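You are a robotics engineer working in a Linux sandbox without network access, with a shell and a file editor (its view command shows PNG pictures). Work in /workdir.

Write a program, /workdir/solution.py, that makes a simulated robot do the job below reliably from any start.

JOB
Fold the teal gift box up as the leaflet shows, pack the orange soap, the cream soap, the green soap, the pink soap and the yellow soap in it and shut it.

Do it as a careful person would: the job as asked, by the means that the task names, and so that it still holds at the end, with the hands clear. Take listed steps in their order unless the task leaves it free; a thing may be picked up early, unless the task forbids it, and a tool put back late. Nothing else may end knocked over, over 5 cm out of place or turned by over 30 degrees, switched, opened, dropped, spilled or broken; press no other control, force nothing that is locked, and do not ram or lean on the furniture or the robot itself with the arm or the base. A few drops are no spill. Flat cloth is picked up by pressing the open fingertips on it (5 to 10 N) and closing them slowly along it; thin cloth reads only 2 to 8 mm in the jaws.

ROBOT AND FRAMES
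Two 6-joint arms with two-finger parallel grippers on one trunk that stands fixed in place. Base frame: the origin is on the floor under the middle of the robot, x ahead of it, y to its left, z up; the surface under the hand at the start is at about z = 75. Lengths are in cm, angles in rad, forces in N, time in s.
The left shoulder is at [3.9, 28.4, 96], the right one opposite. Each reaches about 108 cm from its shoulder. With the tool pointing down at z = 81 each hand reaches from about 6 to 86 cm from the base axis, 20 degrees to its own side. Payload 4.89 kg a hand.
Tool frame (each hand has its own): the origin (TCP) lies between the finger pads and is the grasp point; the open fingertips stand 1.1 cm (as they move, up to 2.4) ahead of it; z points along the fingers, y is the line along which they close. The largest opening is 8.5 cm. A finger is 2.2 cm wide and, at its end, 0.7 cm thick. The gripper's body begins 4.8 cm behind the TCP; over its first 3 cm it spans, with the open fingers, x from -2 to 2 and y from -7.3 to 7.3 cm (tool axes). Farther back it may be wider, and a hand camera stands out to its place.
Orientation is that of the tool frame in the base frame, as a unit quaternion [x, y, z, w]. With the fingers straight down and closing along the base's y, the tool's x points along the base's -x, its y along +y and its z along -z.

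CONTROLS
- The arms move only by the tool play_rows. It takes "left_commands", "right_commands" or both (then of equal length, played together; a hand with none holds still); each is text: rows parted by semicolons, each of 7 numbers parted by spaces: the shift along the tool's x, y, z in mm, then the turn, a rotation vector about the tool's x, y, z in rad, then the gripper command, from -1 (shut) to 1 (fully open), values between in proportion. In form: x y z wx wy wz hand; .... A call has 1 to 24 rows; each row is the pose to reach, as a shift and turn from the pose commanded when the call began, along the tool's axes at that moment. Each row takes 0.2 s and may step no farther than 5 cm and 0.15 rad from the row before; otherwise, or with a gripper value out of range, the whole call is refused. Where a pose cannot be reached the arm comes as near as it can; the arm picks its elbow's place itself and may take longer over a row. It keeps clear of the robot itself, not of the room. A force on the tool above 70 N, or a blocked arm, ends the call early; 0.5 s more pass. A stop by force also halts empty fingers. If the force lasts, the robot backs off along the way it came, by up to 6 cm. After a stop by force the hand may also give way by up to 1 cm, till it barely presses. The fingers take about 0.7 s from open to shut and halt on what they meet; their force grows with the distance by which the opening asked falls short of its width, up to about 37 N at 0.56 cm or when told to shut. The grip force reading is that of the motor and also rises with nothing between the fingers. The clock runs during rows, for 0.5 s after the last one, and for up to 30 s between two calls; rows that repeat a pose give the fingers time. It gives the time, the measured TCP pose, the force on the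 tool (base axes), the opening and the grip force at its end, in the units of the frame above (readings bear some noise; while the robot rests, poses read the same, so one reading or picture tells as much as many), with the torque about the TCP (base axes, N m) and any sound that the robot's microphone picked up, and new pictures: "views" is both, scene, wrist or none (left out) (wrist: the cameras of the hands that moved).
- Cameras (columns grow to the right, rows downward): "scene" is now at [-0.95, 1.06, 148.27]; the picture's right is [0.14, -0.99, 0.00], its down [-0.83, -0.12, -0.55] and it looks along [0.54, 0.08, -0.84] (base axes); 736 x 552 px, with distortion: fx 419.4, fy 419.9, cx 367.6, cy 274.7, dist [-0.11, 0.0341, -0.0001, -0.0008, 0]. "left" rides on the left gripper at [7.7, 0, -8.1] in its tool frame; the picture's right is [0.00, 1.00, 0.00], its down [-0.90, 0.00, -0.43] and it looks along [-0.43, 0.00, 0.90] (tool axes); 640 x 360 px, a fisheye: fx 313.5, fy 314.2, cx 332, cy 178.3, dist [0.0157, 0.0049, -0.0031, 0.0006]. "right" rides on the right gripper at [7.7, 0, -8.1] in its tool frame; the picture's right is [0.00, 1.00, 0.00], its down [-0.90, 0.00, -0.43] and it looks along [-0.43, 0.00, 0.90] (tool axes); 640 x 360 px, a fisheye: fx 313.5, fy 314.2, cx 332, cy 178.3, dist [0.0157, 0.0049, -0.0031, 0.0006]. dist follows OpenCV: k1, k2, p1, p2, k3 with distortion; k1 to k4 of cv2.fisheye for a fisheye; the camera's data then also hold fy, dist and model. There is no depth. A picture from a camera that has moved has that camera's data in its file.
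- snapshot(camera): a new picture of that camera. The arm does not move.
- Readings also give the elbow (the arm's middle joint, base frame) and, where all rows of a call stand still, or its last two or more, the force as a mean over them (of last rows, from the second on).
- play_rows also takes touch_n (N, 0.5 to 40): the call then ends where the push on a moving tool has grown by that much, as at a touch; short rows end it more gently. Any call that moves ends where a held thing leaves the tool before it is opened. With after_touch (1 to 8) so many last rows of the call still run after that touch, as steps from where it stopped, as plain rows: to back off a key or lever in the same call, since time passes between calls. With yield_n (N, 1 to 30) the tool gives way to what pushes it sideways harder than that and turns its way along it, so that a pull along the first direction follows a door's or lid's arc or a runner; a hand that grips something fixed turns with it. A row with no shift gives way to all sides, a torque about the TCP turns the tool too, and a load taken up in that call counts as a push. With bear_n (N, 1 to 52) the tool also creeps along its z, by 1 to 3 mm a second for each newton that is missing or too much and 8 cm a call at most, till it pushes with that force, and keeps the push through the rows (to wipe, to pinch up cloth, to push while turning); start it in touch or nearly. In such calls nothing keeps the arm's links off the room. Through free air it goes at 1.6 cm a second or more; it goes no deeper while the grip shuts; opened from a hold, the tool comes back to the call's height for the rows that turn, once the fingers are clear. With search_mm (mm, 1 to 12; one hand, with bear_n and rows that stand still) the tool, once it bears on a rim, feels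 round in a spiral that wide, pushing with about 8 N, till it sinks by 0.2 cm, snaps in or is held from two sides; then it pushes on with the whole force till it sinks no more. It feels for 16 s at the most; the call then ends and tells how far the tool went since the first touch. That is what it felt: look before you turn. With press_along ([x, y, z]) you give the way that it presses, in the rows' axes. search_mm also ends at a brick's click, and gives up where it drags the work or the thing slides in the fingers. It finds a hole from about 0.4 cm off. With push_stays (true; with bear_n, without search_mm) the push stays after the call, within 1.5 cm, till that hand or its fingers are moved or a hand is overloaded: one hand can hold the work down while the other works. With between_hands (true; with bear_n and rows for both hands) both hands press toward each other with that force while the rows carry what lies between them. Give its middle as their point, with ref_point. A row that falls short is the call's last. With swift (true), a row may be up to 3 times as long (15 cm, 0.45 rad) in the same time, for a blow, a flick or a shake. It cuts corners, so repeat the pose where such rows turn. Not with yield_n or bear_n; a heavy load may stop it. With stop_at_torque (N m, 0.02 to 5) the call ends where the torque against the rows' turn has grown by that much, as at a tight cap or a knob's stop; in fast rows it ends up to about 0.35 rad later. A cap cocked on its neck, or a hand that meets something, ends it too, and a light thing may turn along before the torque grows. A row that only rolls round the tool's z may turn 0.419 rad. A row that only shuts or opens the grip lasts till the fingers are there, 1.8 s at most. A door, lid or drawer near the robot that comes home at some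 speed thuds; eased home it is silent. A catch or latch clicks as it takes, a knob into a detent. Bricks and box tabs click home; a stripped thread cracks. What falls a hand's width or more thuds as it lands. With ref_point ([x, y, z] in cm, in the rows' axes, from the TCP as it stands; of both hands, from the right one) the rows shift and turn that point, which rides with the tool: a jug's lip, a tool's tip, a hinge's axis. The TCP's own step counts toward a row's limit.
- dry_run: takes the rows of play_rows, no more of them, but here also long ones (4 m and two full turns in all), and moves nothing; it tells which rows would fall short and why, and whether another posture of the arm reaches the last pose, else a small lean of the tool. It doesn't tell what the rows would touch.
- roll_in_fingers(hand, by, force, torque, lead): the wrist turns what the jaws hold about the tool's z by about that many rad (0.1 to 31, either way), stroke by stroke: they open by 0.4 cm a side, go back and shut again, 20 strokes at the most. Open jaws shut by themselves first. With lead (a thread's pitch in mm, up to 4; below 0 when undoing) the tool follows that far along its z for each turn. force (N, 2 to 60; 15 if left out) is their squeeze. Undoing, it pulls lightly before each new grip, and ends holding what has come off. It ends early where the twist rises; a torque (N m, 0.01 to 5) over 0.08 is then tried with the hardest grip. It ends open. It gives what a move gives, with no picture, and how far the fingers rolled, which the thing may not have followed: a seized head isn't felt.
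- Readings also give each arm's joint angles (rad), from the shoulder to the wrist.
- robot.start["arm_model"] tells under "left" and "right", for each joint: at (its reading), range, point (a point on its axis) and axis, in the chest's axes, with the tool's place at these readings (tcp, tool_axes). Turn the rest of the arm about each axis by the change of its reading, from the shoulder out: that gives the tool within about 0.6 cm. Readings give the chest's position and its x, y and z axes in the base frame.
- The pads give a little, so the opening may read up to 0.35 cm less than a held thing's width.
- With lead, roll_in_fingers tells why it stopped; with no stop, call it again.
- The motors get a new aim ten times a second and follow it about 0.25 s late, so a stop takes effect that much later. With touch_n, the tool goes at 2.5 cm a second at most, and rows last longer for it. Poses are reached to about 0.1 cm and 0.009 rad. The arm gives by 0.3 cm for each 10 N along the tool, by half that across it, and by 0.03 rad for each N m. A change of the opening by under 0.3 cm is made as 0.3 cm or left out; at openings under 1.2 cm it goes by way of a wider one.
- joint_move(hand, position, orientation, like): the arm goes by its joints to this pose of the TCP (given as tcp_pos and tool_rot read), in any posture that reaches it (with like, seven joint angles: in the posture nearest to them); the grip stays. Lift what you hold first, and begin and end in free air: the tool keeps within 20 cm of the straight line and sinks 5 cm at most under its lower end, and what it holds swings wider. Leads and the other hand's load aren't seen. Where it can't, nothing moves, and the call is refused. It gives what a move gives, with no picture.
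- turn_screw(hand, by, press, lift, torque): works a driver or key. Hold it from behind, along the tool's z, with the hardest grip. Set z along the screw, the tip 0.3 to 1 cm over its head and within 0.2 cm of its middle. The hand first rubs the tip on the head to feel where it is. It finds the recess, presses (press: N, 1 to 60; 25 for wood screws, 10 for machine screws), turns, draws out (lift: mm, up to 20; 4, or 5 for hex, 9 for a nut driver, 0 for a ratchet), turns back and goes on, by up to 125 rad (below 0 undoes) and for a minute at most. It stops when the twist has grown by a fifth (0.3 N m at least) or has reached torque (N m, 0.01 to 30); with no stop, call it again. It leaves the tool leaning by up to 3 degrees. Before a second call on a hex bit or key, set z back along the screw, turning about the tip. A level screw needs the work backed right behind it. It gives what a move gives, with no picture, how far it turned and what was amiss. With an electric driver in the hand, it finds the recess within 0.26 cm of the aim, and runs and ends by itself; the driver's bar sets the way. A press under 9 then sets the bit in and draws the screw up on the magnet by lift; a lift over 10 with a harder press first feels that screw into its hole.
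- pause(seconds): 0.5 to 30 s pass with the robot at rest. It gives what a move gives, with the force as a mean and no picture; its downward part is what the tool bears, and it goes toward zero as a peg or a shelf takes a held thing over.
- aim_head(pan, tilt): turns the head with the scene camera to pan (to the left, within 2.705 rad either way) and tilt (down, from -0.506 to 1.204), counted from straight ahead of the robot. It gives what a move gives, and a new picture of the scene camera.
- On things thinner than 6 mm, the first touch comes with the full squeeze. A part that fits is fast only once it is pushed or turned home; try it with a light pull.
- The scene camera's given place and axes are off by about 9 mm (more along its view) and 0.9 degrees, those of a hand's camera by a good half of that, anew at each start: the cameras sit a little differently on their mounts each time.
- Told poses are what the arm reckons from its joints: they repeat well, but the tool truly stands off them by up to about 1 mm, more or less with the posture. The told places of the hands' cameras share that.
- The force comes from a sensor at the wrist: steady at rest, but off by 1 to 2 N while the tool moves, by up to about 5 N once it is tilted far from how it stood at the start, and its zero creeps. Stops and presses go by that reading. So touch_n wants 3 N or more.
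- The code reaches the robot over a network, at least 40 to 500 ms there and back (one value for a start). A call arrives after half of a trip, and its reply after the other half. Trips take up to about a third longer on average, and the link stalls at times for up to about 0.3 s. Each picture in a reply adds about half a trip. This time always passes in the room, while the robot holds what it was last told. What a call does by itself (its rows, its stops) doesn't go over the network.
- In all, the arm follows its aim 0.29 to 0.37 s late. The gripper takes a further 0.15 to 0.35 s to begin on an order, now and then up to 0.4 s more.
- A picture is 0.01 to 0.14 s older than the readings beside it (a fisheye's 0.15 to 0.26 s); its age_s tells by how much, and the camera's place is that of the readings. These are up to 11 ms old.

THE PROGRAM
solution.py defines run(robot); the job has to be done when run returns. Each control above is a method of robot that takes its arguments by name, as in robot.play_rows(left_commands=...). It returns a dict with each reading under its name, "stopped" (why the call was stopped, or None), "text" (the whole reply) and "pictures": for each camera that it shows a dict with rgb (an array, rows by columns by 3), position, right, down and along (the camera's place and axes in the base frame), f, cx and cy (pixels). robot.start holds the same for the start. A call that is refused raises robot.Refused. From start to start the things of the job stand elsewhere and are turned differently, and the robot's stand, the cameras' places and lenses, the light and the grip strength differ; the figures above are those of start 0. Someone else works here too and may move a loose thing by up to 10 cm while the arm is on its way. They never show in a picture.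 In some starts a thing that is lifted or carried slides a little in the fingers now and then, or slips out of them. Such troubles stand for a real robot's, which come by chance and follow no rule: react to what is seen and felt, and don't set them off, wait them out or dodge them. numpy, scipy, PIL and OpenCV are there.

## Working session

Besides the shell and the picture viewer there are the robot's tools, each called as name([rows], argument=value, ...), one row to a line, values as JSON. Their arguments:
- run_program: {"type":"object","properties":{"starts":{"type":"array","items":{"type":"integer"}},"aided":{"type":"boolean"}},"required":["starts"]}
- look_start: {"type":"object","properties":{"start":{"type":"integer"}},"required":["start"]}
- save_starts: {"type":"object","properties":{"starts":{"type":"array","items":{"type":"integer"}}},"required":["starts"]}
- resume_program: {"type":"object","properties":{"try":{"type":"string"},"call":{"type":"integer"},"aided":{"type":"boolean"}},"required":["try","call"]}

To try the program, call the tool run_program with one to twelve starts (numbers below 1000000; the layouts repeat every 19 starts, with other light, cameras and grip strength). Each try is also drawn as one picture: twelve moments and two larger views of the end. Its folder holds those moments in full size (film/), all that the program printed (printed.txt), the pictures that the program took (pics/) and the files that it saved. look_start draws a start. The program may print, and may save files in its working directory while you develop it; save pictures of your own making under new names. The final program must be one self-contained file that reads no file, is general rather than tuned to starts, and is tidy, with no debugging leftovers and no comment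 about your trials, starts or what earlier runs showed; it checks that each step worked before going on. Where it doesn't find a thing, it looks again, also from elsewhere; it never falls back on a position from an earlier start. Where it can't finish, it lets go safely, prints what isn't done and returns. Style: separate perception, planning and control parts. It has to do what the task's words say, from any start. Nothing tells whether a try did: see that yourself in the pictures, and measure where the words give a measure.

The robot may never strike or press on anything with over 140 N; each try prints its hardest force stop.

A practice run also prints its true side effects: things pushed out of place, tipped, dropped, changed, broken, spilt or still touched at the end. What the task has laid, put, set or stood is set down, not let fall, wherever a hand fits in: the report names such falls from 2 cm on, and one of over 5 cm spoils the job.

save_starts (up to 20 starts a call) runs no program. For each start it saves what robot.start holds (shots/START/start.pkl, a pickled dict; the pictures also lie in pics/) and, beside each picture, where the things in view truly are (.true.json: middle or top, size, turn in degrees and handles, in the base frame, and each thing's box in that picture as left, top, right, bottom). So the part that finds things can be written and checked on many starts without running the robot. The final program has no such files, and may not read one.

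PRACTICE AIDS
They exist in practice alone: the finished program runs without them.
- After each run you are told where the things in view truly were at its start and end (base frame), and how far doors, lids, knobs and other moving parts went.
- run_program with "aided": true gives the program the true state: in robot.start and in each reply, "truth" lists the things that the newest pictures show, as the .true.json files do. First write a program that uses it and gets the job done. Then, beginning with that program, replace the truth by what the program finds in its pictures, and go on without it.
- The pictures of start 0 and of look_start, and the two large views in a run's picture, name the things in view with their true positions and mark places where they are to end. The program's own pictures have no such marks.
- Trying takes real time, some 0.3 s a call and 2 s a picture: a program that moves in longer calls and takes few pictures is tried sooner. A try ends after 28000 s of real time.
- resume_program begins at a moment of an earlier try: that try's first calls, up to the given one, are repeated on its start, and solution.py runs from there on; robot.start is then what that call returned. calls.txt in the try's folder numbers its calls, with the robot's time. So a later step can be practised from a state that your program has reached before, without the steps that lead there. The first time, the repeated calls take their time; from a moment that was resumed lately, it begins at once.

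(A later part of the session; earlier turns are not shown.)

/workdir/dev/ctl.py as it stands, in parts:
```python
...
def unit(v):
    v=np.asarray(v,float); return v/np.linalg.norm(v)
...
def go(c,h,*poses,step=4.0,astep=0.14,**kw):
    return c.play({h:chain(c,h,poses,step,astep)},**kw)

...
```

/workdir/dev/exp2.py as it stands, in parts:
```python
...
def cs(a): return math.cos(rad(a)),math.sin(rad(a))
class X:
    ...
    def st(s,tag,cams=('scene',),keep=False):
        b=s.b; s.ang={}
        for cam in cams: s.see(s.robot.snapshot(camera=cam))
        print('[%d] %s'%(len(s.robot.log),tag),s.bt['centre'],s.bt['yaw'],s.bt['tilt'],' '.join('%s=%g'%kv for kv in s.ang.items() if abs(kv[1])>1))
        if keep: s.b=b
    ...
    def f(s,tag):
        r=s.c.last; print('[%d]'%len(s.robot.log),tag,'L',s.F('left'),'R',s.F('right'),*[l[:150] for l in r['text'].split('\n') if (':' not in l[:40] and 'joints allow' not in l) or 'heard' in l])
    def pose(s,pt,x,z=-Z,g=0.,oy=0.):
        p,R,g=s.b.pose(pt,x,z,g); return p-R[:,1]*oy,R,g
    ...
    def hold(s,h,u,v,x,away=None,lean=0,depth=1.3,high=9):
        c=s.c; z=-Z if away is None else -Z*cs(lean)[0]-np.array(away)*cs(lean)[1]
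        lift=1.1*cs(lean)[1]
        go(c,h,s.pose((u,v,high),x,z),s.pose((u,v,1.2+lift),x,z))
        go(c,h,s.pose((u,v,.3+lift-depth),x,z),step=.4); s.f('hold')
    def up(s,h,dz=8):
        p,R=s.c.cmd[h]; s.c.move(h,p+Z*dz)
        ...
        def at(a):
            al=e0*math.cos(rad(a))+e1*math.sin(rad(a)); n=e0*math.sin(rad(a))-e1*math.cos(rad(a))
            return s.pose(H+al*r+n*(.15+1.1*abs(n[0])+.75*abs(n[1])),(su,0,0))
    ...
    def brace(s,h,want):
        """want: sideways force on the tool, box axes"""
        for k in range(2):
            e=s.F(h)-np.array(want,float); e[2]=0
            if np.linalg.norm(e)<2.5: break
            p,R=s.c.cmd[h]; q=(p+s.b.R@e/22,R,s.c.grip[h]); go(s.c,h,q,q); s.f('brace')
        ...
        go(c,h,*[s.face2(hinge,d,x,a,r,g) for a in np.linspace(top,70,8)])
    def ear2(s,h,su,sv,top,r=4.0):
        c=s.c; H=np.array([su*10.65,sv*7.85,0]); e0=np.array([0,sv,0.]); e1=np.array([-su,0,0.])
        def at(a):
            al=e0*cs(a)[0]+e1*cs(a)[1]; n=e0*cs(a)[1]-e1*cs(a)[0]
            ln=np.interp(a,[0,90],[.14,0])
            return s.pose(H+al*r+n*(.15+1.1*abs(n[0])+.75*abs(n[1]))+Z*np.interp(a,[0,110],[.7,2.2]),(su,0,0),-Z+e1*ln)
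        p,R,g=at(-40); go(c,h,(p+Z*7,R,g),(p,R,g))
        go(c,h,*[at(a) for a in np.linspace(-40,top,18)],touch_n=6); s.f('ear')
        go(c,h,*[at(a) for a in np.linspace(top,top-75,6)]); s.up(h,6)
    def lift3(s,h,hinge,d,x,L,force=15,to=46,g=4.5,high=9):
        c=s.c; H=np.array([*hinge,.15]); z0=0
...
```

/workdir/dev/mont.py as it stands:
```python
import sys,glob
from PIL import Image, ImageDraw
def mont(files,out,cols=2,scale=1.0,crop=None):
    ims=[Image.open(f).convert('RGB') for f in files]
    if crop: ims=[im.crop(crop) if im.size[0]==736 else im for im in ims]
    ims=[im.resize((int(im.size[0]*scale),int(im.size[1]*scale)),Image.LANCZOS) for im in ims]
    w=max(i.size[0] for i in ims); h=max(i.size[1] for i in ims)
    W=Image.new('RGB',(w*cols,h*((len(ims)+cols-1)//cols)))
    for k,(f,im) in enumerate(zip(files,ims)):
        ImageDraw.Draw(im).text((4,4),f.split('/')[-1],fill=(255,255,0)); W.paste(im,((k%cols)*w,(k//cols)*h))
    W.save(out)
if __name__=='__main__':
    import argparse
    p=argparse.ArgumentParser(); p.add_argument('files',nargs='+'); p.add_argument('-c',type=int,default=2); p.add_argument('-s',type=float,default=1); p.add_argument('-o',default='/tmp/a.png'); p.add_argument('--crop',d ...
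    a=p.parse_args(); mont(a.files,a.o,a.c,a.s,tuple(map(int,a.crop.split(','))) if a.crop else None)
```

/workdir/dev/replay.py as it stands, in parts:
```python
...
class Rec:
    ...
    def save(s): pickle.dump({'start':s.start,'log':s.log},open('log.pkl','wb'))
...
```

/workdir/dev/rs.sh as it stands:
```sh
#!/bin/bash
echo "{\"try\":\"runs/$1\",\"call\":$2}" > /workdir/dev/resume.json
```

View /workdir/start0/pics/000_scene.png

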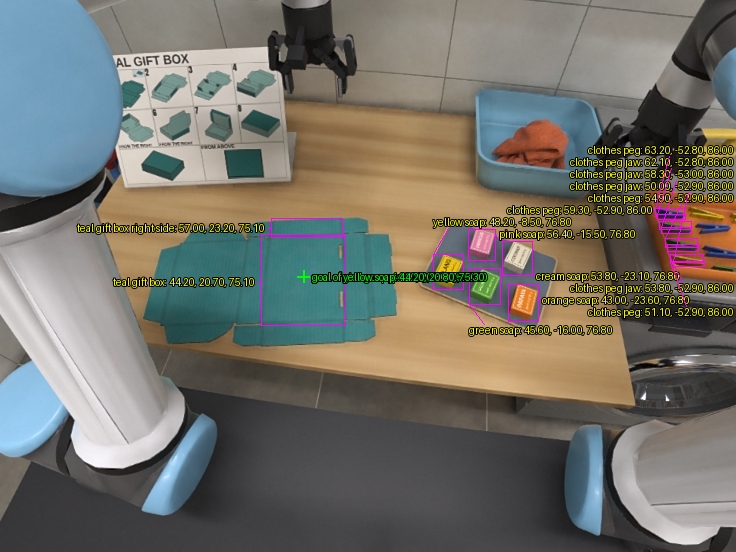

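```bash
cd /workdir; ls runs/035_start4 runs/035_start4/pics | tail -30; tail -8 runs/035_start4/calls.txt; tail -20 runs/035_start4/printed.txt; ls pics; cat shots/4/pics/000_scene.true.json | head -c 5000
```

```text
runs/035_start4:
calls.txt
film
film.png
log.pkl
pics
printed.txt
solution.py

runs/035_start4/pics:
222_scene.json
222_scene.png
242_left.json
242_left.png
244_scene.json
244_scene.png
245_right.json
245_right.png
195 418.6 s play_rows
196 433.3 s pause
197 435.6 s play_rows
198 436.8 s play_rows
199 436.9 s snapshot
200 438.4 s play_rows
201 438.5 s snapshot
202 438.8 s snapshot
==== resumed after call 181
[181] FLAP [46.4, 1.8, 75.2] -107.0 0 FLAP=93.3 LB=76.5 RW=91 RB=74.7 LS=89.9 RS=89.6
[187] hold L [-0.4 -0.1  0.6] R [ 3.1 -6.9 25.7]
[188] brace L [-0.3  0.1  0.5] R [ 6.  -0.1 24.4]
[190] table L [-0.1  0.3  4. ] R [ 5.9  0.1 24.3]
[191] push z0 -0.16 L [-17.4   0.    3.9] R [ 6.4  0.1 24.9]
[192] lifted L [-15.3   0.2   5.5] R [ 6.7 -0.1 24.3]
[195] folded L [-2.1 -0.   4.8] R [ 6.2 -0.1 24.7]
[199] LW [46.4, 1.8, 75.2] -107.0 0 RW=91 FLAP=93.3 LW=96.1 RB=74.7 LB=76.5 RS=89.6 LS=89.9
[202]  [46.3, 1.9, 75.2] -107.0 0 LW=96.1 RW=91 FLAP=93.3 RB=74.7 LB=76.5 RS=89.6 LS=89.9
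{"time_s": 0.0, "things": [{"name": "teal gift box", "centre": [47.3, 5.0, 75.1], "size": [21.3, 16.3, 0.3], "yaw": -92.0, "tilt": 0, "foot_top_z": [75.0, 75.3], "box": [248, 251, 334, 318]}, {"name": "orange soap", "centre": [43.2, -36.1, 76.8], "size": [6.0, 4.2, 2.2], "yaw": 4.0, "tilt": 0, "foot_top_z": [75.7, 77.9], "box": [423, 239, 447, 263]}, {"name": "teal gift box inside", "top": [47.4, 4.9, 75.3], "size": [18.6, 12.6], "yaw": -92.0}, {"name": "cream soap", "centre": [53.1, -32.0, 76.8], "size": [6.0, 4.2, 2.2], "yaw": -3.0, "tilt": 0, "foot_top_z": [75.7, 77.9], "box": [398, 218, 418, 240]}, {"name": "green soap", "centre": [43.1, -28.1, 76.8], "size": [6.0, 4.2, 2.2], "yaw": -1.0, "tilt": 0, "foot_top_z": [75.7, 77.9], "box": [398, 247, 420, 271]}, {"name": "pink soap", "centre": [53.0, -24.0, 76.8], "size": [6.0, 4.2, 2.2], "yaw": 6.0, "tilt": 0, "foot_top_z": [75.7, 77.9], "box": [372, 225, 393, 248]}, {"name": "yellow soap", "centre": [43.0, -20.1, 76.8], "size": [6.0, 4.2, 2.2], "yaw": 2.0, "tilt": 0, "foot_top_z": [75.7, 77.9], "box": [370, 254, 393, 279]}, {"name": "clothes peg jaw", "centre": [63.3, -57.9, 86.0], "moves": "turns", "axis": [0.01, 0.0, -1.0], "pivot": [63.8, -58.3, 85.9], "now": -0.0, "shut_open": [0.0, 18.0], "box": [468, 160, 486, 168]}, {"name": "clothes peg", "centre": [59.9, -57.9, 86.0], "size": [6.8, 1.0, 1.1], "yaw": -92.0, "tilt": 1, "foot_top_z": [85.4, 86.5], "box": [473, 169, 493, 175]}, {"name": "clothes peg jaw", "centre": [58.9, -57.9, 86.0], "moves": "turns", "axis": [0.01, 0.0, -1.0], "pivot": [59.4, -58.3, 85.9], "now": -0.0, "shut_open": [0.0, 18.0], "box": [476, 170, 494, 178]}, {"name": "clothes peg", "centre": [64.4, -57.9, 86.0], "size": [6.8, 1.0, 1.1], "yaw": -91.0, "tilt": 1, "foot_top_z": [85.4, 86.5], "box": [465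, 159, 485, 166]}, {"name": "clothes peg jaw", "centre": [67.2, -57.8, 86.0], "moves": "turns", "axis": [0.01, 0.0, -1.0], "pivot": [67.7, -58.2, 85.9], "now": -0.0, "shut_open": [0.0, 18.0], "box": [462, 153, 479, 161]}, {"name": "clothes peg", "centre": [56.1, -57.9, 86.0], "size": [6.8, 1.0, 1.1], "yaw": -89.0, "tilt": 1, "foot_top_z": [85.4, 86.5], "box": [479, 177, 499, 183]}, {"name": "clothes peg", "centre": [68.2, -57.7, 86.0], "size": [6.8, 1.0, 1.1], "yaw": -89.0, "tilt": 1, "foot_top_z": [85.4, 86.5], "box": [460, 152, 478, 158]}, {"name": "clothes peg jaw", "centre": [55.0, -57.9, 86.0], "moves": "turns", "axis": [0.01, 0.0, -1.0], "pivot": [55.5, -58.3, 85.9], "now": -0.0, "shut_open": [0.0, 18.0], "box": [483, 178, 500, 185]}, {"name": "clothes peg", "centre": [59.3, -66.5, 86.0], "size": [6.8, 1.0, 1.1], "yaw": -93.0, "tilt": 1, "foot_top_z": [85.4, 86.5], "box": [496, 164, 518, 171]}]}
```

```bash
cd /workdir; ls runs/035_start4/film; python3 dev/mont.py runs/035_start4/pics/244_scene.png runs/035_start4/pics/245_right.png -c 2 -s 1; ls /workdir/pics; grep -l . runs/00*/printed.txt | head -3; ls runs/002_start17/pics
```

```text
00_231s.png
01_244s.png
02_260s.png
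03_300s.png
04_316s.png
05_344s.png
06_365s.png
07_387s.png
08_391s.png
09_433s.png
10_439s.png
11_439s.png
runs/002_start17/printed.txt
runs/003_start17/printed.txt
runs/004_start17/printed.txt
000_left.json
000_left.png
000_right.json
000_right.png
000_scene.json
000_scene.png
001_left.json
001_left.png
002_left.json
002_left.png
003_left.json
003_left.png
005_left.json
005_left.png
006_left.json
006_left.png
007_left.json
007_left.png
009_left.json
009_left.png
```

View /tmp/a.png

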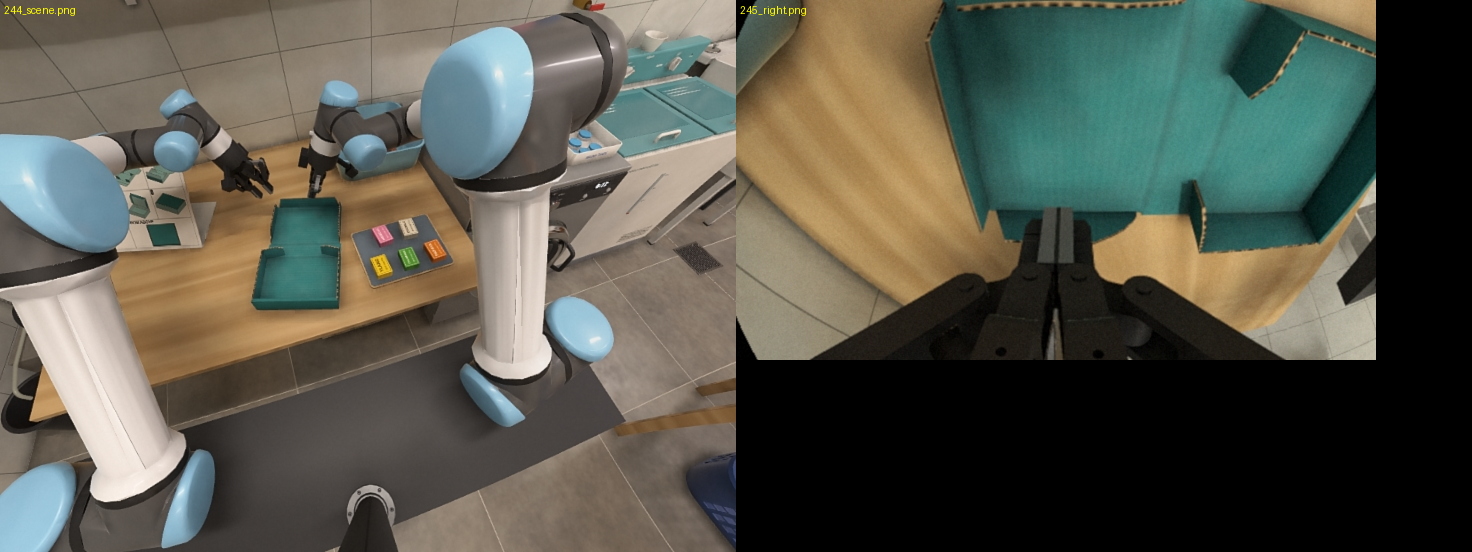

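```bash
cd /workdir; python3 dev/mont.py runs/002_start17/pics/00[1-9]_left.png -c 3 -s 0.7
```

```text
(no output)
```

View /tmp/a.png

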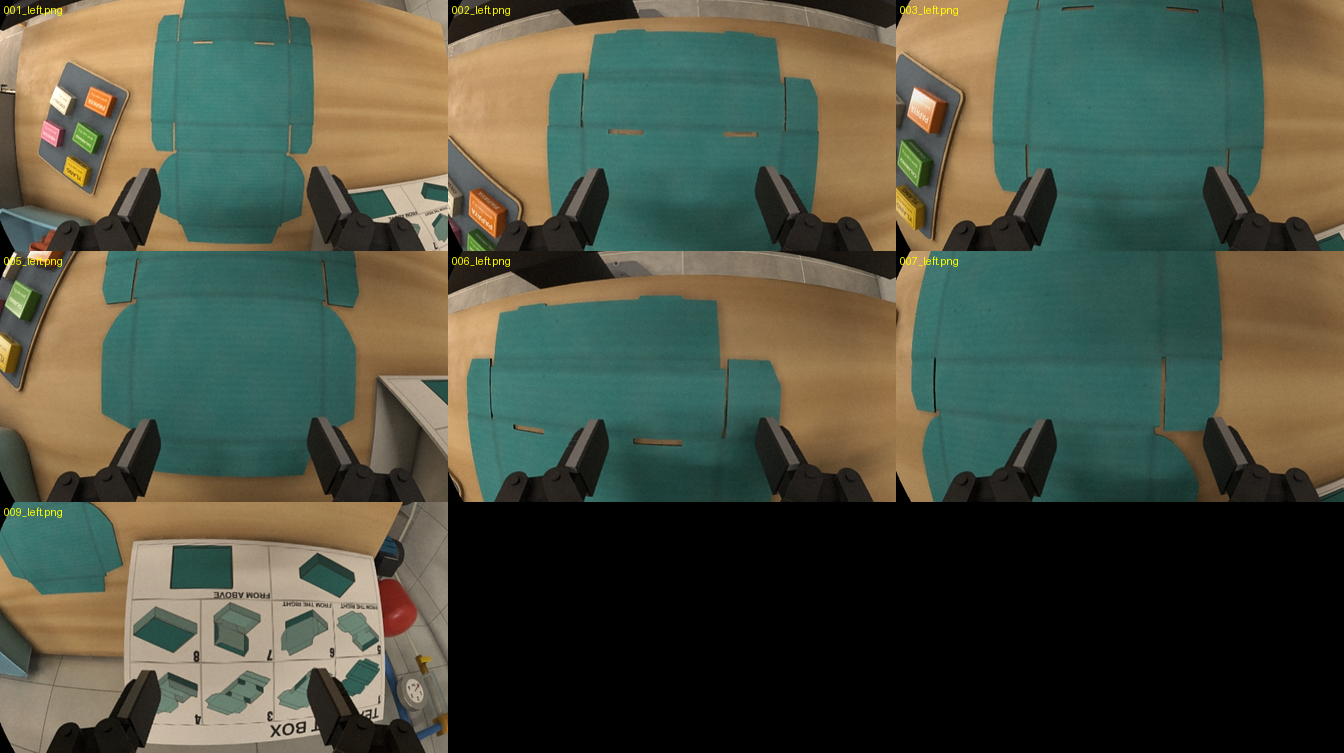

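```bash
cd /workdir; python3 -c "
from PIL import Image
im=Image.open('runs/002_start17/pics/009_left.png').crop((160,40,570,350)).rotate(180).resize((1230,930),Image.LANCZOS); im.save('/tmp/a.png')"; ls runs/003_start17/pics | head -40
```

```text
000_left.json
000_left.png
000_right.json
000_right.png
000_scene.json
000_scene.png
009_left.json
009_left.png
009_scene.json
009_scene.png
010_left.json
010_left.png
011_left.json
011_left.png
012_left.json
012_left.png
014_left.json
014_left.png
017_left.json
017_left.png
```

View /tmp/a.png

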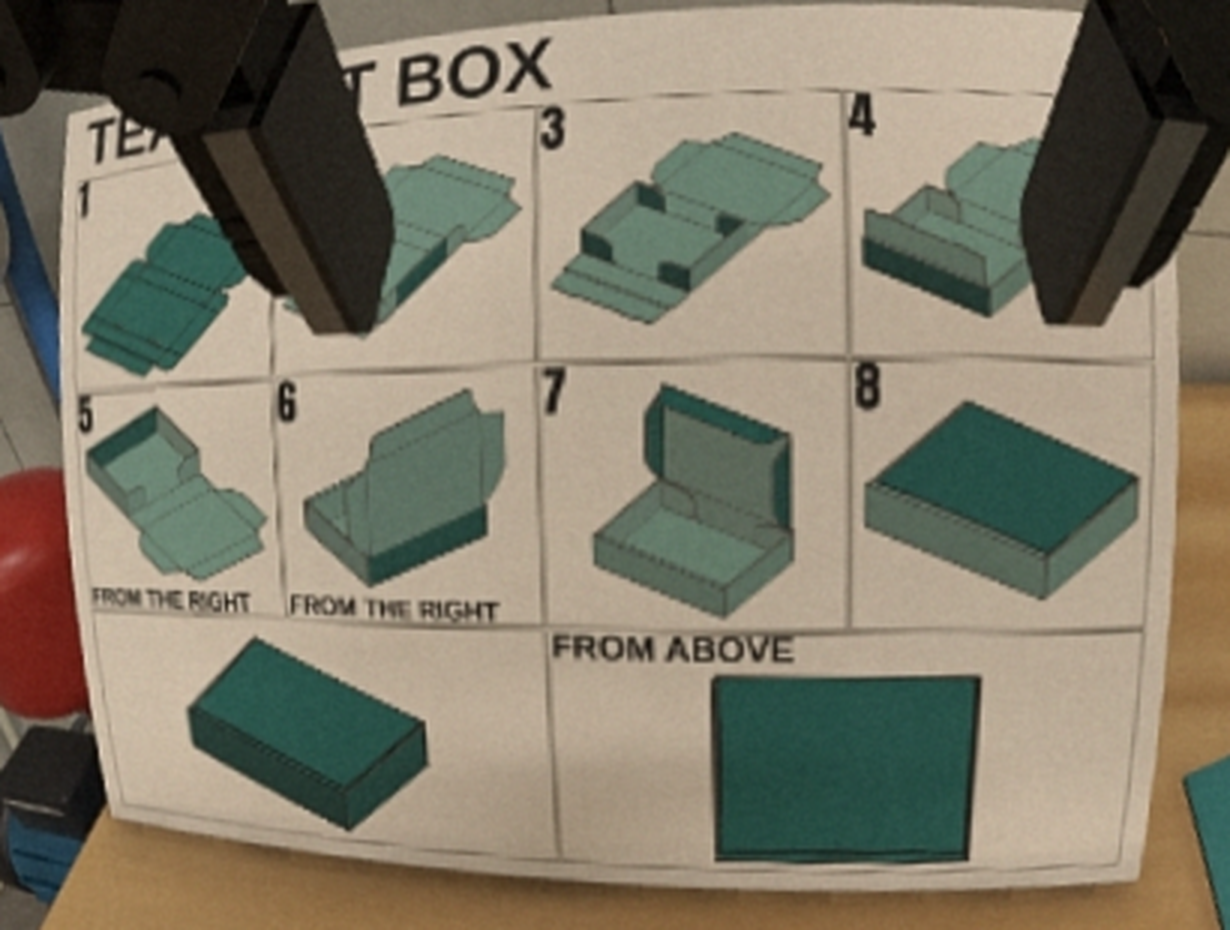

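```bash
cd /workdir; cp solution.py dev/seq5.py; cat >> solution.py <<'EOF'
    # back wall
    h='right'
    go(c,'left',x.pose((-12,6,16),unit((-1,-1,0)))); aw=unit((-1,-.3,0)); x.hold('left',-3,0,aw,aw,22,high=12); x.brace('left',(0,0,0))
    def lidp(a,r,n): # point r along the straight lid, n toward its inner side
        co,si=cs(a); return np.array([3,8.15+r*co-n*si,.15+r*si+n*co])
    def flap(a,g,n=1.6,ln=None):
        ln=a if ln is None else ln
        return x.pose(lidp(a,20.05,n),U,-Z*cs(ln)[0]+V*cs(ln)[1],g)
    go(c,h,x.pose((3,28,12),U,g=3),flap(0,3,5),flap(0,3)); go(c,h,flap(0,0)); x.f('pinch %.2f'%c.last['right_opening'])
    for a in (15,30,45,55):
        go(c,h,flap(a-10,0,ln=(a-10)*.8),flap(a-5,0,ln=(a-5)*.8),flap(a,0,ln=a*.8),step=1.5); x.f('up %d'%a); x.st('',['right','left'],True)
    go(c,h,*[flap(a,0,ln=a*.8) for a in (50,45,40,35,30)]); x.f('back')
    go(c,h,flap(30,4,ln=24)); go(c,h,flap(30,4,9,ln=24)); x.st('free',['right','left','scene'],True)
EOF
dev/rs.sh 035_start4 202
```

```text
(no output)
```

resume_program(try="runs/035_start4", call=202, aided=true)

```text
start 4: the program ran to its end; ended at 466 s after 24 calls; force stops 0; side effects: soap box is still touched; picture: runs/036_start4/film.png
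truly, at the start (base frame, cm): teal gift box middle [47.3, 5.0, 75.1], turned -92.0 degrees; orange soap middle [43.2, -36.1, 76.8], turned 4.0 degrees; teal gift box inside top [47.4, 4.9, 75.3], turned -92.0 degrees; cream soap middle [53.1, -32.0, 76.8], turned -3.0 degrees; green soap middle [43.1, -28.1, 76.8], turned -1.0 degrees; pink soap middle [53.0, -24.0, 76.8], turned 6.0 degrees; yellow soap middle [43.0, -20.1, 76.8], turned 2.0 degrees; clothes peg jaw middle [63.3, -57.9, 86.0], turned to -0.0 degrees (shut 0.0, open 18.0); clothes peg middle [59.9, -57.9, 86.0], turned -92.0 degrees; clothes peg jaw middle [58.9, -57.9, 86.0], turned to -0.0 degrees (shut 0.0, open 18.0); clothes peg middle [64.4, -57.9, 86.0], turned -91.0 degrees; clothes peg jaw middle [67.2, -57.8, 86.0], turned to -0.0 degrees (shut 0.0, open 18.0); clothes peg middle [56.1, -57.9, 86.0], turned -89.0 degrees; clothes peg middle [68.2, -57.7, 86.0], turned -89.0 degrees; clothes peg jaw middle [55.0, -57.9, 86.0], turned to -0.0 degrees (shut 0.0, open 18.0); clothes peg middle [59.3, -66.5, 86.0], turned -93.0 degrees
truly, at the end (base frame, cm): teal gift box middle [46.4, 1.9, 75.1], turned -107.0 degrees; orange soap middle [43.2, -36.1, 76.8], turned 4.0 degrees; teal gift box inside top [46.5, 1.8, 75.3], turned -107.0 degrees; cream soap middle [53.1, -32.0, 76.8], turned -3.0 degrees; green soap middle [43.1, -28.1, 76.8], turned -1.0 degrees; pink soap middle [53.0, -24.0, 76.8], turned 6.0 degrees; yellow soap middle [43.0, -20.1, 76.8], turned 2.0 degrees; teal gift box left side middle [49.5, 12.1, 77.6], turned to 88.8 degrees (shut 90.0, open 0.0); teal gift box inner wall middle [39.2, 4.1, 77.7], turned to 94.8 degrees (shut 90.0, open 0.0); teal gift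 box left front ear middle [41.2, 11.6, 77.6], turned to 89.8 degrees (shut 90.0, open 0.0); teal gift box wall top middle [38.9, 4.2, 80.0], turned to 84.3 degrees (shut 90.0, open 0.0); teal gift box front wall middle [38.5, 4.3, 77.6], turned to 89.4 degrees (shut 90.0, open 0.0); teal gift box left back ear middle [56.8, 7.1, 77.6], turned to 76.6 degrees (shut 90.0, open 0.0); teal gift box back wall middle [56.5, -1.3, 75.3], turned to 3.0 degrees (shut 90.0, open 0.0); teal gift box right side middle [43.2, -8.4, 77.6], turned to 88.8 degrees (shut 90.0, open 0.0); teal gift box right back ear middle [52.1, -8.4, 77.6], turned to 75.1 degrees (shut 90.0, open 0.0)
truly, parts that move: clothes peg jaw turns from 0 (shut) to 18 (open) degrees: -0 at the start, -0 to -0 on the way, -0 at the end; clothes peg jaw turns from 0 (shut) to 18 (open) degrees: -0 at the start, -0 to -0 on the way, -0 at the end; clothes peg jaw turns from 0 (shut) to 18 (open) degrees: -0 at the start, -0 to -0 on the way, -0 at the end; clothes peg jaw turns from 0 (shut) to 18 (open) degrees: -0 at the start, -0 to -0 on the way, -0 at the end; teal gift box lid turns from 90 (shut) to 0 (open) degrees: 0 at the start, 0 to 44.1 on the way, 15.1 at the end; teal gift box left lid wing turns from 90 (shut) to 0 (open) degrees: 0.1 at the start, 0 to 160.3 on the way, 96.1 at the end; teal gift box lid flap turns from 90 (shut) to 0 (open) degrees: 93.3 at the start, 67.5 to 93.3 on the way, 79.4 at the end; teal gift box back wall turns from 90 (shut) to 0 (open) degrees: -0 at the start, -0 to 8.9 on the way, 3 at the end
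==== resumed after call 202
[202]  [46.3, 1.9, 75.2] -107.0 0 LW=96.1 RW=91 FLAP=93.3 RB=74.7 LB=76.5 RS=89.6 LS=89.9
[205] hold L [ 0.6 -7.  33.7] R [ 0.2 -0.7  0. ]
[206] brace L [-1.4  1.6 32.3] R [-0.  -0.5 -0.1]
[208] pinch 0.32 L [-1.4  1.8 32.3] R [-0.7  0.9  0.3]
[209] up 15 L [-1.3  1.7 32.4] R [-1.1  2.8 -0.1]
[211]  [46.3, 1.9, 75.1] -107.0 0 FLAP=85.3 LS=89.9 IW=94.1 WT=85 FW=89.4 LID=8.3 LB=76.5 RW=91 BW=8.9 LF=89.6
[212] up 30 L [-1.2  1.9 32.1] R [-0.7 -0.3 -1.5]
[214]  [46.3, 1.9, 75.1] -107.0 0 FLAP=79.1 LS=89.2 IW=94.1 LF=89.6 WT=85 FW=89.4 LID=20.3 LB=76.9 RW=91
[215] up 45 L [-1.   1.6 32.1] R [-2.5 -5.6 -7.6]
[217]  [46.3, 1.9, 75.1] -107.0 0 FLAP=71.4 LS=88.8 IW=94.1 LF=89.6 WT=85 FW=89.4 LB=77.4 LID=35.9 RW=91
[218] up 55 L [-0.8  1.6 33.9] R [ -2.7  -5.  -11.6]
[220]  [46.3, 1.9, 75.2] -107.0 1 FLAP=67.5 LS=88.6 IW=94.7 LF=89.8 WT=84.4 FW=89.4 LB=78.5 LID=43.6 RW=91
[221] back L [-0.7  2.1 32.5] R [-1.5 -2.6 -1.6]
[226] free [46.4, 1.9, 75.1] -107.0 0 LS=88.8 IW=94.8 LF=89.8 WT=84.3 FW=89.4 LB=76.6 BW=3 RS=88.8 RB=75.1
```

```bash
cd /workdir; python3 - <<'EOF'
s=open('dev/exp2.py').read()
s=s.replace("def ear2(s,h,su,sv,top,r=4.0):","def ear2(s,h,su,sv,top,r=4.0,dwell=0):")
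s=s.replace("""touch_n=6); s.f('ear')
""","""touch_n=6); s.f('ear')
        if dwell: s.robot.pause(seconds=dwell)
""")
open('dev/exp2.py','w').write(s)
EOF
cp dev/seq5.py solution.py; cat >> solution.py <<'EOF'
    # back ears again
    go(c,'left',x.pose((-15,10,14),-U)); go(c,'right',x.pose((8,3,14),U))
    x.hold('right',3,0,U,U,20); x.brace('right',(0,0,0))
    x.ear2('left',-1,1,156,dwell=14); x.st('ear',['left']); x.up('right',12)
    go(c,'right',x.pose((15,8,14),U))
    aw=unit((-1,-.3,0)); x.hold('left',-3,0,aw,aw,22,high=12); x.brace('left',(0,0,0))
    x.ear2('right',1,1,156,dwell=14); x.st('ear',['right'])
    # back wall
    h='right'
    def lidp(a,r,n): # point r along the straight lid, n toward its inner side
        co,si=cs(a); return np.array([3,8.15+r*co-n*si,.15+r*si+n*co])
    def flap(a,g,n=1.6,ln=None):
        ln=a if ln is None else ln
        return x.pose(lidp(a,20.05,n),U,-Z*cs(ln)[0]+V*cs(ln)[1],g)
    go(c,h,x.pose((3,28,12),U,g=3),flap(0,3,5),flap(0,3)); go(c,h,flap(0,0)); x.f('pinch %.2f'%c.last['right_opening'])
    for a in (15,30,45,55):
        go(c,h,flap(a-10,0,ln=(a-10)*1.1),flap(a-5,0,ln=(a-5)*1.1),flap(a,0,ln=a*1.1),step=1.5); x.f('up %d'%a); x.st('',['right','left'],True)
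    go(c,h,*[flap(a,0,ln=a*1.1) for a in (50,45,40,35,30)]); x.f('back')
    go(c,h,flap(30,4,ln=33)); go(c,h,flap(30,4,9,ln=33)); x.st('free',['right','left','scene'],True)
EOF
dev/rs.sh 035_start4 202
```

```text
(no output)
```

resume_program(try="runs/035_start4", call=202, aided=true)

```text
start 4: the program ran to its end; ended at 524 s after 42 calls; force stops 0; side effects: soap box is still touched; picture: runs/037_start4/film.png
truly, at the start (base frame, cm): teal gift box middle [47.3, 5.0, 75.1], turned -92.0 degrees; orange soap middle [43.2, -36.1, 76.8], turned 4.0 degrees; teal gift box inside top [47.4, 4.9, 75.3], turned -92.0 degrees; cream soap middle [53.1, -32.0, 76.8], turned -3.0 degrees; green soap middle [43.1, -28.1, 76.8], turned -1.0 degrees; pink soap middle [53.0, -24.0, 76.8], turned 6.0 degrees; yellow soap middle [43.0, -20.1, 76.8], turned 2.0 degrees; clothes peg jaw middle [63.3, -57.9, 86.0], turned to -0.0 degrees (shut 0.0, open 18.0); clothes peg middle [59.9, -57.9, 86.0], turned -92.0 degrees; clothes peg jaw middle [58.9, -57.9, 86.0], turned to -0.0 degrees (shut 0.0, open 18.0); clothes peg middle [64.4, -57.9, 86.0], turned -91.0 degrees; clothes peg jaw middle [67.2, -57.8, 86.0], turned to -0.0 degrees (shut 0.0, open 18.0); clothes peg middle [56.1, -57.9, 86.0], turned -89.0 degrees; clothes peg middle [68.2, -57.7, 86.0], turned -89.0 degrees; clothes peg jaw middle [55.0, -57.9, 86.0], turned to -0.0 degrees (shut 0.0, open 18.0); clothes peg middle [59.3, -66.5, 86.0], turned -93.0 degrees
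truly, at the end (base frame, cm): teal gift box middle [46.6, 6.8, 75.1], turned -105.0 degrees; orange soap middle [43.2, -35.7, 76.8], turned 4.0 degrees; teal gift box inside top [46.7, 6.7, 75.3], turned -105.0 degrees; cream soap middle [53.1, -31.5, 76.8], turned -3.0 degrees; green soap middle [43.1, -27.7, 76.8], turned -1.0 degrees; pink soap middle [53.0, -23.5, 76.8], turned 6.0 degrees; yellow soap middle [42.9, -19.7, 76.8], turned 2.0 degrees; teal gift box inner wall middle [39.3, 8.7, 77.7], turned to 94.1 degrees (shut 90.0, open 0.0); teal gift box wall top middle [39.0, 8.8, 80.0], turned to 85.0 degrees (shut 90.0, open 0.0); teal gift box front wall middle [38.7, 8.9, 77.6], turned to 89.4 degrees (shut 90.0, open 0.0); teal gift box right side middle [43.9, -3.6, 77.6], turned to 88.8 degrees (shut 90.0, open 0.0); teal gift box back wall middle [56.8, 4.1, 75.2], turned to 1.5 degrees (shut 90.0, open 0.0); teal gift box right back ear middle [52.7, -3.2, 77.6], turned to 75.1 degrees (shut 90.0, open 0.0); teal gift box left back ear middle [56.1, 12.5, 77.6], turned to 91.8 degrees (shut 90.0, open 0.0); teal gift box left side middle [49.3, 17.1, 77.6], turned to 89.9 degrees (shut 90.0, open 0.0); teal gift box lid flap middle [73.2, -0.2, 80.7], turned to 86.6 degrees (shut 90.0, open 0.0)
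truly, parts that move: clothes peg jaw turns from 0 (shut) to 18 (open) degrees: -0 at the start, -0 to -0 on the way, -0 at the end; clothes peg jaw turns from 0 (shut) to 18 (open) degrees: -0 at the start, -0 to -0 on the way, -0 at the end; clothes peg jaw turns from 0 (shut) to 18 (open) degrees: -0 at the start, -0 to -0 on the way, -0 at the end; clothes peg jaw turns from 0 (shut) to 18 (open) degrees: -0 at the start, -0 to -0 on the way, -0 at the end; teal gift box left lid wing turns from 90 (shut) to 0 (open) degrees: 96.1 at the start, 96.1 to 96.1 on the way, 96.1 at the end; teal gift box right lid wing turns from 90 (shut) to 0 (open) degrees: 91 at the start, 90.8 to 91 on the way, 90.8 at the end; teal gift box lid turns from 90 (shut) to 0 (open) degrees: 0 at the start, 0 to 41.4 on the way, 21.5 at the end; teal gift box lid flap turns from 90 (shut) to 0 (open) degrees: 93.3 at the start, 85.9 to 93.3 on the way, 86.6 at the end
==== resumed after call 202
[202]  [46.3, 1.9, 75.2] -107.0 0 LW=96.1 RW=91 FLAP=93.3 RB=74.7 LB=76.5 RS=89.6 LS=89.9
[206] hold L [-0.1  0.5  0.5] R [ 4.5 -6.2 32.5]
[207] brace L [0.1 0.8 0.6] R [-1.  -0.5 31.1]
[209] ear L [0.9 1.  0.4] R [-0.9 -0.5 30.8]
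[213] ear [46.3, 1.9, 75.1] -107.0 0 RS=89.6 LB=92 IW=94.1 WT=85 FW=89.4 RB=74.7 LS=89.9 LW=96.1
[217] hold L [ 0.1 -7.6 36.5] R [ 0.4 -0.6 -0.1]
[218] brace L [ 1.   1.6 35. ] R [ 0.2 -0.8 -0.2]
STOPPED stopped in row 3 (right hand): the force on the tool changed by as much as was asked; the commanded 
[220] ear L [-0.2 -1.6  6.3] R [-1.6  0.2  1.8]
[224] ear [46.4, 6.9, 75.1] -105.0 0 IW=94.1 RB=74.6 WT=85 FW=89.4 RS=91.6 LB=91.8 LS=89.9 RW=90.8
[226] pinch 0.28 L [-1.1  0.2  5.3] R [-0.3 -1.8  0.2]
[227] up 15 L [-1.   0.3  5.1] R [-0.1 -1.3 -0.9]
[229]  [46.4, 6.8, 75.1] -105.0 0 FLAP=89.1 IW=94.1 LID=8.1 WT=85 FW=89.4 BW=9.1 RS=90.1 RB=75 RW=90.8
[230] up 30 L [-0.4  0.8  6.7] R [-1.1 -1.5 -1.9]
[232]  [46.5, 6.8, 75.2] -105.0 1 FLAP=88.5 IW=94.1 LID=18.6 WT=85 FW=89.4 BW=15.2 RS=88.8 RB=75.7 RW=90.8
[233] up 45 L [-0.5  0.9 11.6] R [-1.5 -2.5 -3.9]
[235]  [46.5, 6.8, 75.4] -105.0 2 FLAP=86.5 IW=94.1 LID=33 WT=85 FW=89.4 BW=17.3 RS=88.6 RB=76.6 RW=90.8
[236] up 55 L [-1.4  1.2 14.9] R [ 0.3 -2.8 -5.9]
[238]  [46.6, 6.8, 75.5] -105.0 3 FLAP=85.9 IW=94.1 LID=41.1 BW=20 WT=85 FW=89.4 RS=88.6 RB=78 RW=90.8
[239] back L [-0.2  1.8  6.1] R [-1.4 -2.9 -1.4]
[244] free [46.6, 6.8, 75.1] -105.0 0 IW=94.1 WT=85 FW=89.4 RS=88.8 BW=1.5 RB=75.1 LB=91.8 LS=89.9 FLAP=86.6
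```

```bash
cd /workdir; python3 - <<'EOF'
s=open('dev/exp2.py').read()
s=s.replace("def ear2(s,h,su,sv,top,r=4.0,dwell=0):","def ear2(s,h,su,sv,top,r=4.0,dwell=0,a0=-40):")
s=s.replace("""p,R,g=at(-40); go(c,h,(p+Z*7,R,g),(p,R,g))
        go(c,h,*[at(a) for a in np.linspace(-40,top,18)],touch_n=6)""","""p,R,g=at(a0); go(c,h,(p+Z*7,R,g),(p,R,g))
        go(c,h,*[at(a) for a in np.linspace(a0,top,18)],touch_n=6)""")
open('dev/exp2.py','w').write(s)
s=open('solution.py').read()
s=s.replace("x.ear2('right',1,1,156,dwell=14)","x.ear2('right',1,1,156,dwell=14,a0=40)")
s=s[:s.index("    go(c,h,*[flap(a,0,ln=a*1.1) for a in (50")]
s+="""    go(c,h,*[flap(a,0,ln=a*1.1) for a in (50,45,40,35,30)]); x.f('back')
    go(c,h,flap(30,4,ln=33)); go(c,h,flap(30,4,9,ln=33)); x.st('free',['right','left','scene'],True)
"""
open('solution.py','w').write(s)
EOF
dev/rs.sh 037_start4 218
```

```text
(no output)
```

resume_program(try="runs/037_start4", call=218, aided=true)

```text
start 4: the program ran to its end; ended at 528 s after 26 calls; force stops 0; side effects: soap box is still touched; picture: runs/038_start4/film.png
truly, at the start (base frame, cm): teal gift box middle [47.3, 5.0, 75.1], turned -92.0 degrees; orange soap middle [43.2, -36.1, 76.8], turned 4.0 degrees; teal gift box inside top [47.4, 4.9, 75.3], turned -92.0 degrees; cream soap middle [53.1, -32.0, 76.8], turned -3.0 degrees; green soap middle [43.1, -28.1, 76.8], turned -1.0 degrees; pink soap middle [53.0, -24.0, 76.8], turned 6.0 degrees; yellow soap middle [43.0, -20.1, 76.8], turned 2.0 degrees; clothes peg jaw middle [63.3, -57.9, 86.0], turned to -0.0 degrees (shut 0.0, open 18.0); clothes peg middle [59.9, -57.9, 86.0], turned -92.0 degrees; clothes peg jaw middle [58.9, -57.9, 86.0], turned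 to -0.0 degrees (shut 0.0, open 18.0); clothes peg middle [64.4, -57.9, 86.0], turned -91.0 degrees; clothes peg jaw middle [67.2, -57.8, 86.0], turned to -0.0 degrees (shut 0.0, open 18.0); clothes peg middle [56.1, -57.9, 86.0], turned -89.0 degrees; clothes peg middle [68.2, -57.7, 86.0], turned -89.0 degrees; clothes peg jaw middle [55.0, -57.9, 86.0], turned to -0.0 degrees (shut 0.0, open 18.0); clothes peg middle [59.3, -66.5, 86.0], turned -93.0 degrees
truly, at the end (base frame, cm): teal gift box middle [46.2, 1.8, 75.1], turned -107.0 degrees; orange soap middle [43.2, -36.1, 76.8], turned 4.0 degrees; teal gift box inside top [46.4, 1.8, 75.3], turned -107.0 degrees; cream soap middle [53.1, -32.0, 76.8], turned -3.0 degrees; green soap middle [43.1, -28.1, 76.8], turned -1.0 degrees; pink soap middle [53.0, -24.0, 76.8], turned 6.0 degrees; yellow soap middle [43.0, -20.1, 76.8], turned 2.0 degrees; teal gift box left side middle [49.4, 12.0, 77.6], turned to 89.9 degrees (shut 90.0, open 0.0); teal gift box inner wall middle [39.1, 4.0, 77.7], turned to 94.1 degrees (shut 90.0, open 0.0); teal gift box left back ear middle [56.0, 7.1, 77.6], turned to 92.0 degrees (shut 90.0, open 0.0); teal gift box wall top middle [38.7, 4.1, 80.0], turned to 85.0 degrees (shut 90.0, open 0.0); teal gift box front wall middle [38.4, 4.2, 77.6], turned to 89.4 degrees (shut 90.0, open 0.0); teal gift box back wall middle [56.3, -1.3, 75.7], turned to 12.8 degrees (shut 90.0, open 0.0); teal gift box right back ear middle [51.3, -8.1, 77.6], turned to 91.6 degrees (shut 90.0, open 0.0); teal gift box right side middle [43.1, -8.4, 77.6], turned to 89.5 degrees (shut 90.0, open 0.0); teal gift box lid flap middle [72.4, -6.3, 81.2], turned to 91.9 degrees (shut 90.0, open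 0.0)
truly, parts that move: clothes peg jaw turns from 0 (shut) to 18 (open) degrees: -0 at the start, -0 to -0 on the way, -0 at the end; clothes peg jaw turns from 0 (shut) to 18 (open) degrees: -0 at the start, -0 to -0 on the way, -0 at the end; clothes peg jaw turns from 0 (shut) to 18 (open) degrees: -0 at the start, -0 to -0 on the way, -0 at the end; clothes peg jaw turns from 0 (shut) to 18 (open) degrees: -0 at the start, -0 to -0 on the way, -0 at the end; teal gift box left lid wing turns from 90 (shut) to 0 (open) degrees: 96.1 at the start, 96.1 to 96.1 on the way, 96.1 at the end; teal gift box right lid wing turns from 90 (shut) to 0 (open) degrees: 91 at the start, 90.9 to 91 on the way, 90.9 at the end; teal gift box lid turns from 90 (shut) to 0 (open) degrees: 0 at the start, -1.2 to 11 on the way, -1.2 at the end; teal gift box lid flap turns from 90 (shut) to 0 (open) degrees: 93.3 at the start, 89.6 to 93.3 on the way, 91.9 at the end
==== resumed after call 218
[218] brace L [ 1.   1.6 35. ] R [ 0.2 -0.8 -0.2]
[220] ear L [ 0.8  1.7 34.7] R [-1.1  0.2  0.1]
[224] ear [46.2, 1.8, 75.1] -107.0 0 LS=89.9 RB=91.6 IW=94.1 LB=92 WT=85 FW=89.4 RS=89.5 RW=91
[226] pinch 0.28 L [ 0.8  1.6 34.9] R [-0.5  0.6  0.1]
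[227] up 15 L [ 0.7  1.7 34.7] R [-0.  -1.6 -0.9]
[229]  [46.2, 1.8, 75.1] -107.0 0 FLAP=89.6 LS=89.9 IW=94.1 LB=92 WT=85 FW=89.4 LID=7.1 RW=91 BW=9.5
[230] up 30 L [ 0.9  1.7 34.7] R [-0.7 -4.4 -3.3]
[232]  [46.2, 1.8, 75.1] -107.0 0 FLAP=89.9 LS=89.9 IW=94.1 LB=92 WT=85 FW=89.4 LID=10.9 RW=90.9 BW=21.6
[233] up 45 L [ 1.1  1.6 35.1] R [-1.9 -3.7 -4.6]
[235]  [46.2, 1.8, 75.1] -107.0 0 FLAP=91.3 LS=89.9 IW=94.1 LB=92 WT=85 FW=89.4 LID=10.6 RW=90.9 BW=36.9
[236] up 55 L [ 1.   1.8 34.7] R [-2.1 -4.  -5.7]
[238]  [46.2, 1.8, 75.1] -107.0 0 FLAP=92.5 LS=89.9 IW=94.1 LB=92 WT=85 FW=89.4 LID=9.5 RW=90.9 BW=47.7
[239] back L [ 0.5  1.6 35.3] R [-1.1 -2.4 -0.6]
[244] free [46.2, 1.8, 75.1] -107.0 0 LS=89.9 IW=94.1 LB=92 WT=85 FW=89.4 BW=12.8 RB=91.6 RS=89.5 FLAP=91.9
```

```bash
cd /workdir; cat >> solution.py <<'EOF'
    def behind(v,z,lean,up=0.,u=3):
        # point `up` above the tip on the front (-x) face of shut fingers at (v,z); hand leans backward
        co,si=cs(lean); zz=-Z*co-V*si; xx=V*co-Z*si
        return x.pose(np.array([u,v,z])+xx*1.1+zz*up,V,zz,0.)
    def onlid(a,r): co,si=cs(a); return 8.15+r*co+.15*si,.15+r*si-.15*co
    x.up(h,4); go(c,h,x.pose((3,30,20),V),behind(32,10,30),behind(30,2.5,30))
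    go(c,h,*[behind(*onlid(a,20.2),30,2.5) for a in np.linspace(12,55,12)],step=2); x.f('55'); x.st('',['left'],True)
    go(c,h,*[behind(*onlid(a,np.interp(a,[60,88],[17.5,7])),30) for a in np.linspace(60,88,10)],step=2); x.f('88'); x.st('',['left','right'],True)
    for a in (92,96):
        go(c,h,behind(*onlid(a,6),30),behind(*onlid(a,6),30)); x.f('%d'%a); x.st('',['left','right'],True)
    robot.pause(seconds=14)
    go(c,h,*[behind(*onlid(a,np.interp(a,[60,88],[17.5,7])),30) for a in np.linspace(88,60,10)],*[behind(*onlid(a,20.2),30,2.5) for a in np.linspace(55,25,8)],behind(33,10,30),step=2)
    x.st('free',['left','scene'],True)
    x.up(h,18); x.up('left',10); x.st('free',['left','scene'])
EOF
dev/rs.sh 038_start4 244
```

```text
(no output)
```

resume_program(try="runs/038_start4", call=244, aided=true)

```text
start 4: the program ran to its end; ended at 567 s after 21 calls; force stops 0; side effects: none; picture: runs/039_start4/film.png
truly, at the start (base frame, cm): teal gift box middle [47.3, 5.0, 75.1], turned -92.0 degrees; orange soap middle [43.2, -36.1, 76.8], turned 4.0 degrees; teal gift box inside top [47.4, 4.9, 75.3], turned -92.0 degrees; cream soap middle [53.1, -32.0, 76.8], turned -3.0 degrees; green soap middle [43.1, -28.1, 76.8], turned -1.0 degrees; pink soap middle [53.0, -24.0, 76.8], turned 6.0 degrees; yellow soap middle [43.0, -20.1, 76.8], turned 2.0 degrees; clothes peg jaw middle [63.3, -57.9, 86.0], turned to -0.0 degrees (shut 0.0, open 18.0); clothes peg middle [59.9, -57.9, 86.0], turned -92.0 degrees; clothes peg jaw middle [58.9, -57.9, 86.0], turned to -0.0 degrees (shut 0.0, open 18.0); clothes peg middle [64.4, -57.9, 86.0], turned -91.0 degrees; clothes peg jaw middle [67.2, -57.8, 86.0], turned to -0.0 degrees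 (shut 0.0, open 18.0); clothes peg middle [56.1, -57.9, 86.0], turned -89.0 degrees; clothes peg middle [68.2, -57.7, 86.0], turned -89.0 degrees; clothes peg jaw middle [55.0, -57.9, 86.0], turned to -0.0 degrees (shut 0.0, open 18.0); clothes peg middle [59.3, -66.5, 86.0], turned -93.0 degrees
truly, at the end (base frame, cm): teal gift box middle [46.0, 1.9, 75.1], turned -107.0 degrees; orange soap middle [43.2, -36.1, 76.8], turned 4.0 degrees; teal gift box inside top [46.2, 1.8, 75.3], turned -107.0 degrees; cream soap middle [53.1, -32.0, 76.8], turned -3.0 degrees; green soap middle [43.1, -28.1, 76.8], turned -1.0 degrees; pink soap middle [53.0, -24.0, 76.8], turned 6.0 degrees; yellow soap middle [43.0, -20.1, 76.8], turned 2.0 degrees; teal gift box wall top middle [38.5, 4.2, 80.0], turned to 85.0 degrees (shut 90.0, open 0.0); teal gift box left side middle [49.2, 12.1, 77.6], turned to 89.9 degrees (shut 90.0, open 0.0); teal gift box inner wall middle [38.9, 4.1, 77.7], turned to 94.1 degrees (shut 90.0, open 0.0); teal gift box left front ear middle [40.9, 11.6, 77.6], turned to 89.6 degrees (shut 90.0, open 0.0); teal gift box front wall middle [38.2, 4.3, 77.6], turned to 89.4 degrees (shut 90.0, open 0.0); teal gift box left back ear middle [55.8, 7.2, 77.6], turned to 92.0 degrees (shut 90.0, open 0.0); teal gift box lid flap middle [66.4, -4.4, 90.4], turned to 91.9 degrees (shut 90.0, open 0.0); teal gift box back wall middle [55.5, -1.1, 76.8], turned to 43.5 degrees (shut 90.0, open 0.0); teal gift box right back ear middle [51.1, -8.0, 77.6], turned to 91.6 degrees (shut 90.0, open 0.0)
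truly, parts that move: clothes peg jaw turns from 0 (shut) to 18 (open) degrees: -0 at the start, -0 to -0 on the way, -0 at the end; clothes peg jaw turns from 0 (shut) to 18 (open) degrees: -0 at the start, -0 to -0 on the way, -0 at the end; clothes peg jaw turns from 0 (shut) to 18 (open) degrees: -0 at the start, -0 to -0 on the way, -0 at the end; clothes peg jaw turns from 0 (shut) to 18 (open) degrees: -0 at the start, -0 to -0 on the way, -0 at the end; teal gift box left side turns from 90 (shut) to 0 (open) degrees: 89.9 at the start, 89.9 to 89.9 on the way, 89.9 at the end; teal gift box inner wall turns from 90 (shut) to 0 (open) degrees: 94.1 at the start, 94.1 to 94.1 on the way, 94.1 at the end; teal gift box left back ear turns from 90 (shut) to 0 (open) degrees: 92 at the start, 91.9 to 94.8 on the way, 92 at the end; teal gift box wall top turns from 90 (shut) to 0 (open) degrees: 85 at the start, 85 to 85 on the way, 85 at the end
==== resumed after call 244
[244] free [46.2, 1.8, 75.1] -107.0 0 LS=89.9 IW=94.1 LB=92 WT=85 FW=89.4 BW=12.8 RB=91.6 RS=89.5 FLAP=91.9
[247] 55 L [ 0.6  1.9 35. ] R [ 0.   0.  -2.5]
[248]  [46.2, 1.8, 75.1] -107.0 0 FLAP=91.9 LS=89.9 IW=94.1 LID=9.7 LB=91.9 WT=85 FW=89.4 BW=47.4 RW=90.9
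[249] 88 L [ 0.4  1.6 35.2] R [-0.4  1.8  0.1]
[251]  [46.2, 1.8, 75.1] -107.0 0 LID=5.5 LS=89.9 BW=85.2 IW=94.1 RB=91.6 LB=91.9 WT=85 FW=89.4 RW=90.9
[252] 92 L [ 0.3  1.3 35.2] R [0.4 1.7 0.1]
[254]  [46.2, 1.8, 75.1] -107.0 0 LID=3.7 BW=89.3 LS=89.9 RB=91.6 IW=94.1 LB=91.9 WT=85 FW=89.4 RW=90.9
[255] 96 L [ 0.1  0.9 35.5] R [-0.4  7.6 -0.2]
[257]  [46.2, 1.8, 75.1] -107.0 0 BW=90.7 LID=7 LS=89.9 RB=94.1 IW=94.1 LB=94.2 WT=85 FW=89.4 RW=90.9
[261] free [46.2, 1.8, 75.1] -107.0 0 LS=89.9 IW=94.1 LB=92 WT=85 FW=89.4 BW=43.7 RB=91.6 RS=89.5 FLAP=91.9
[265] free [46.0, 1.9, 75.1] -107.0 0 WT=85 LS=89.9 IW=94.1 LF=89.6 FW=89.4 LB=92 FLAP=91.9 BW=43.5 RB=91.6
```

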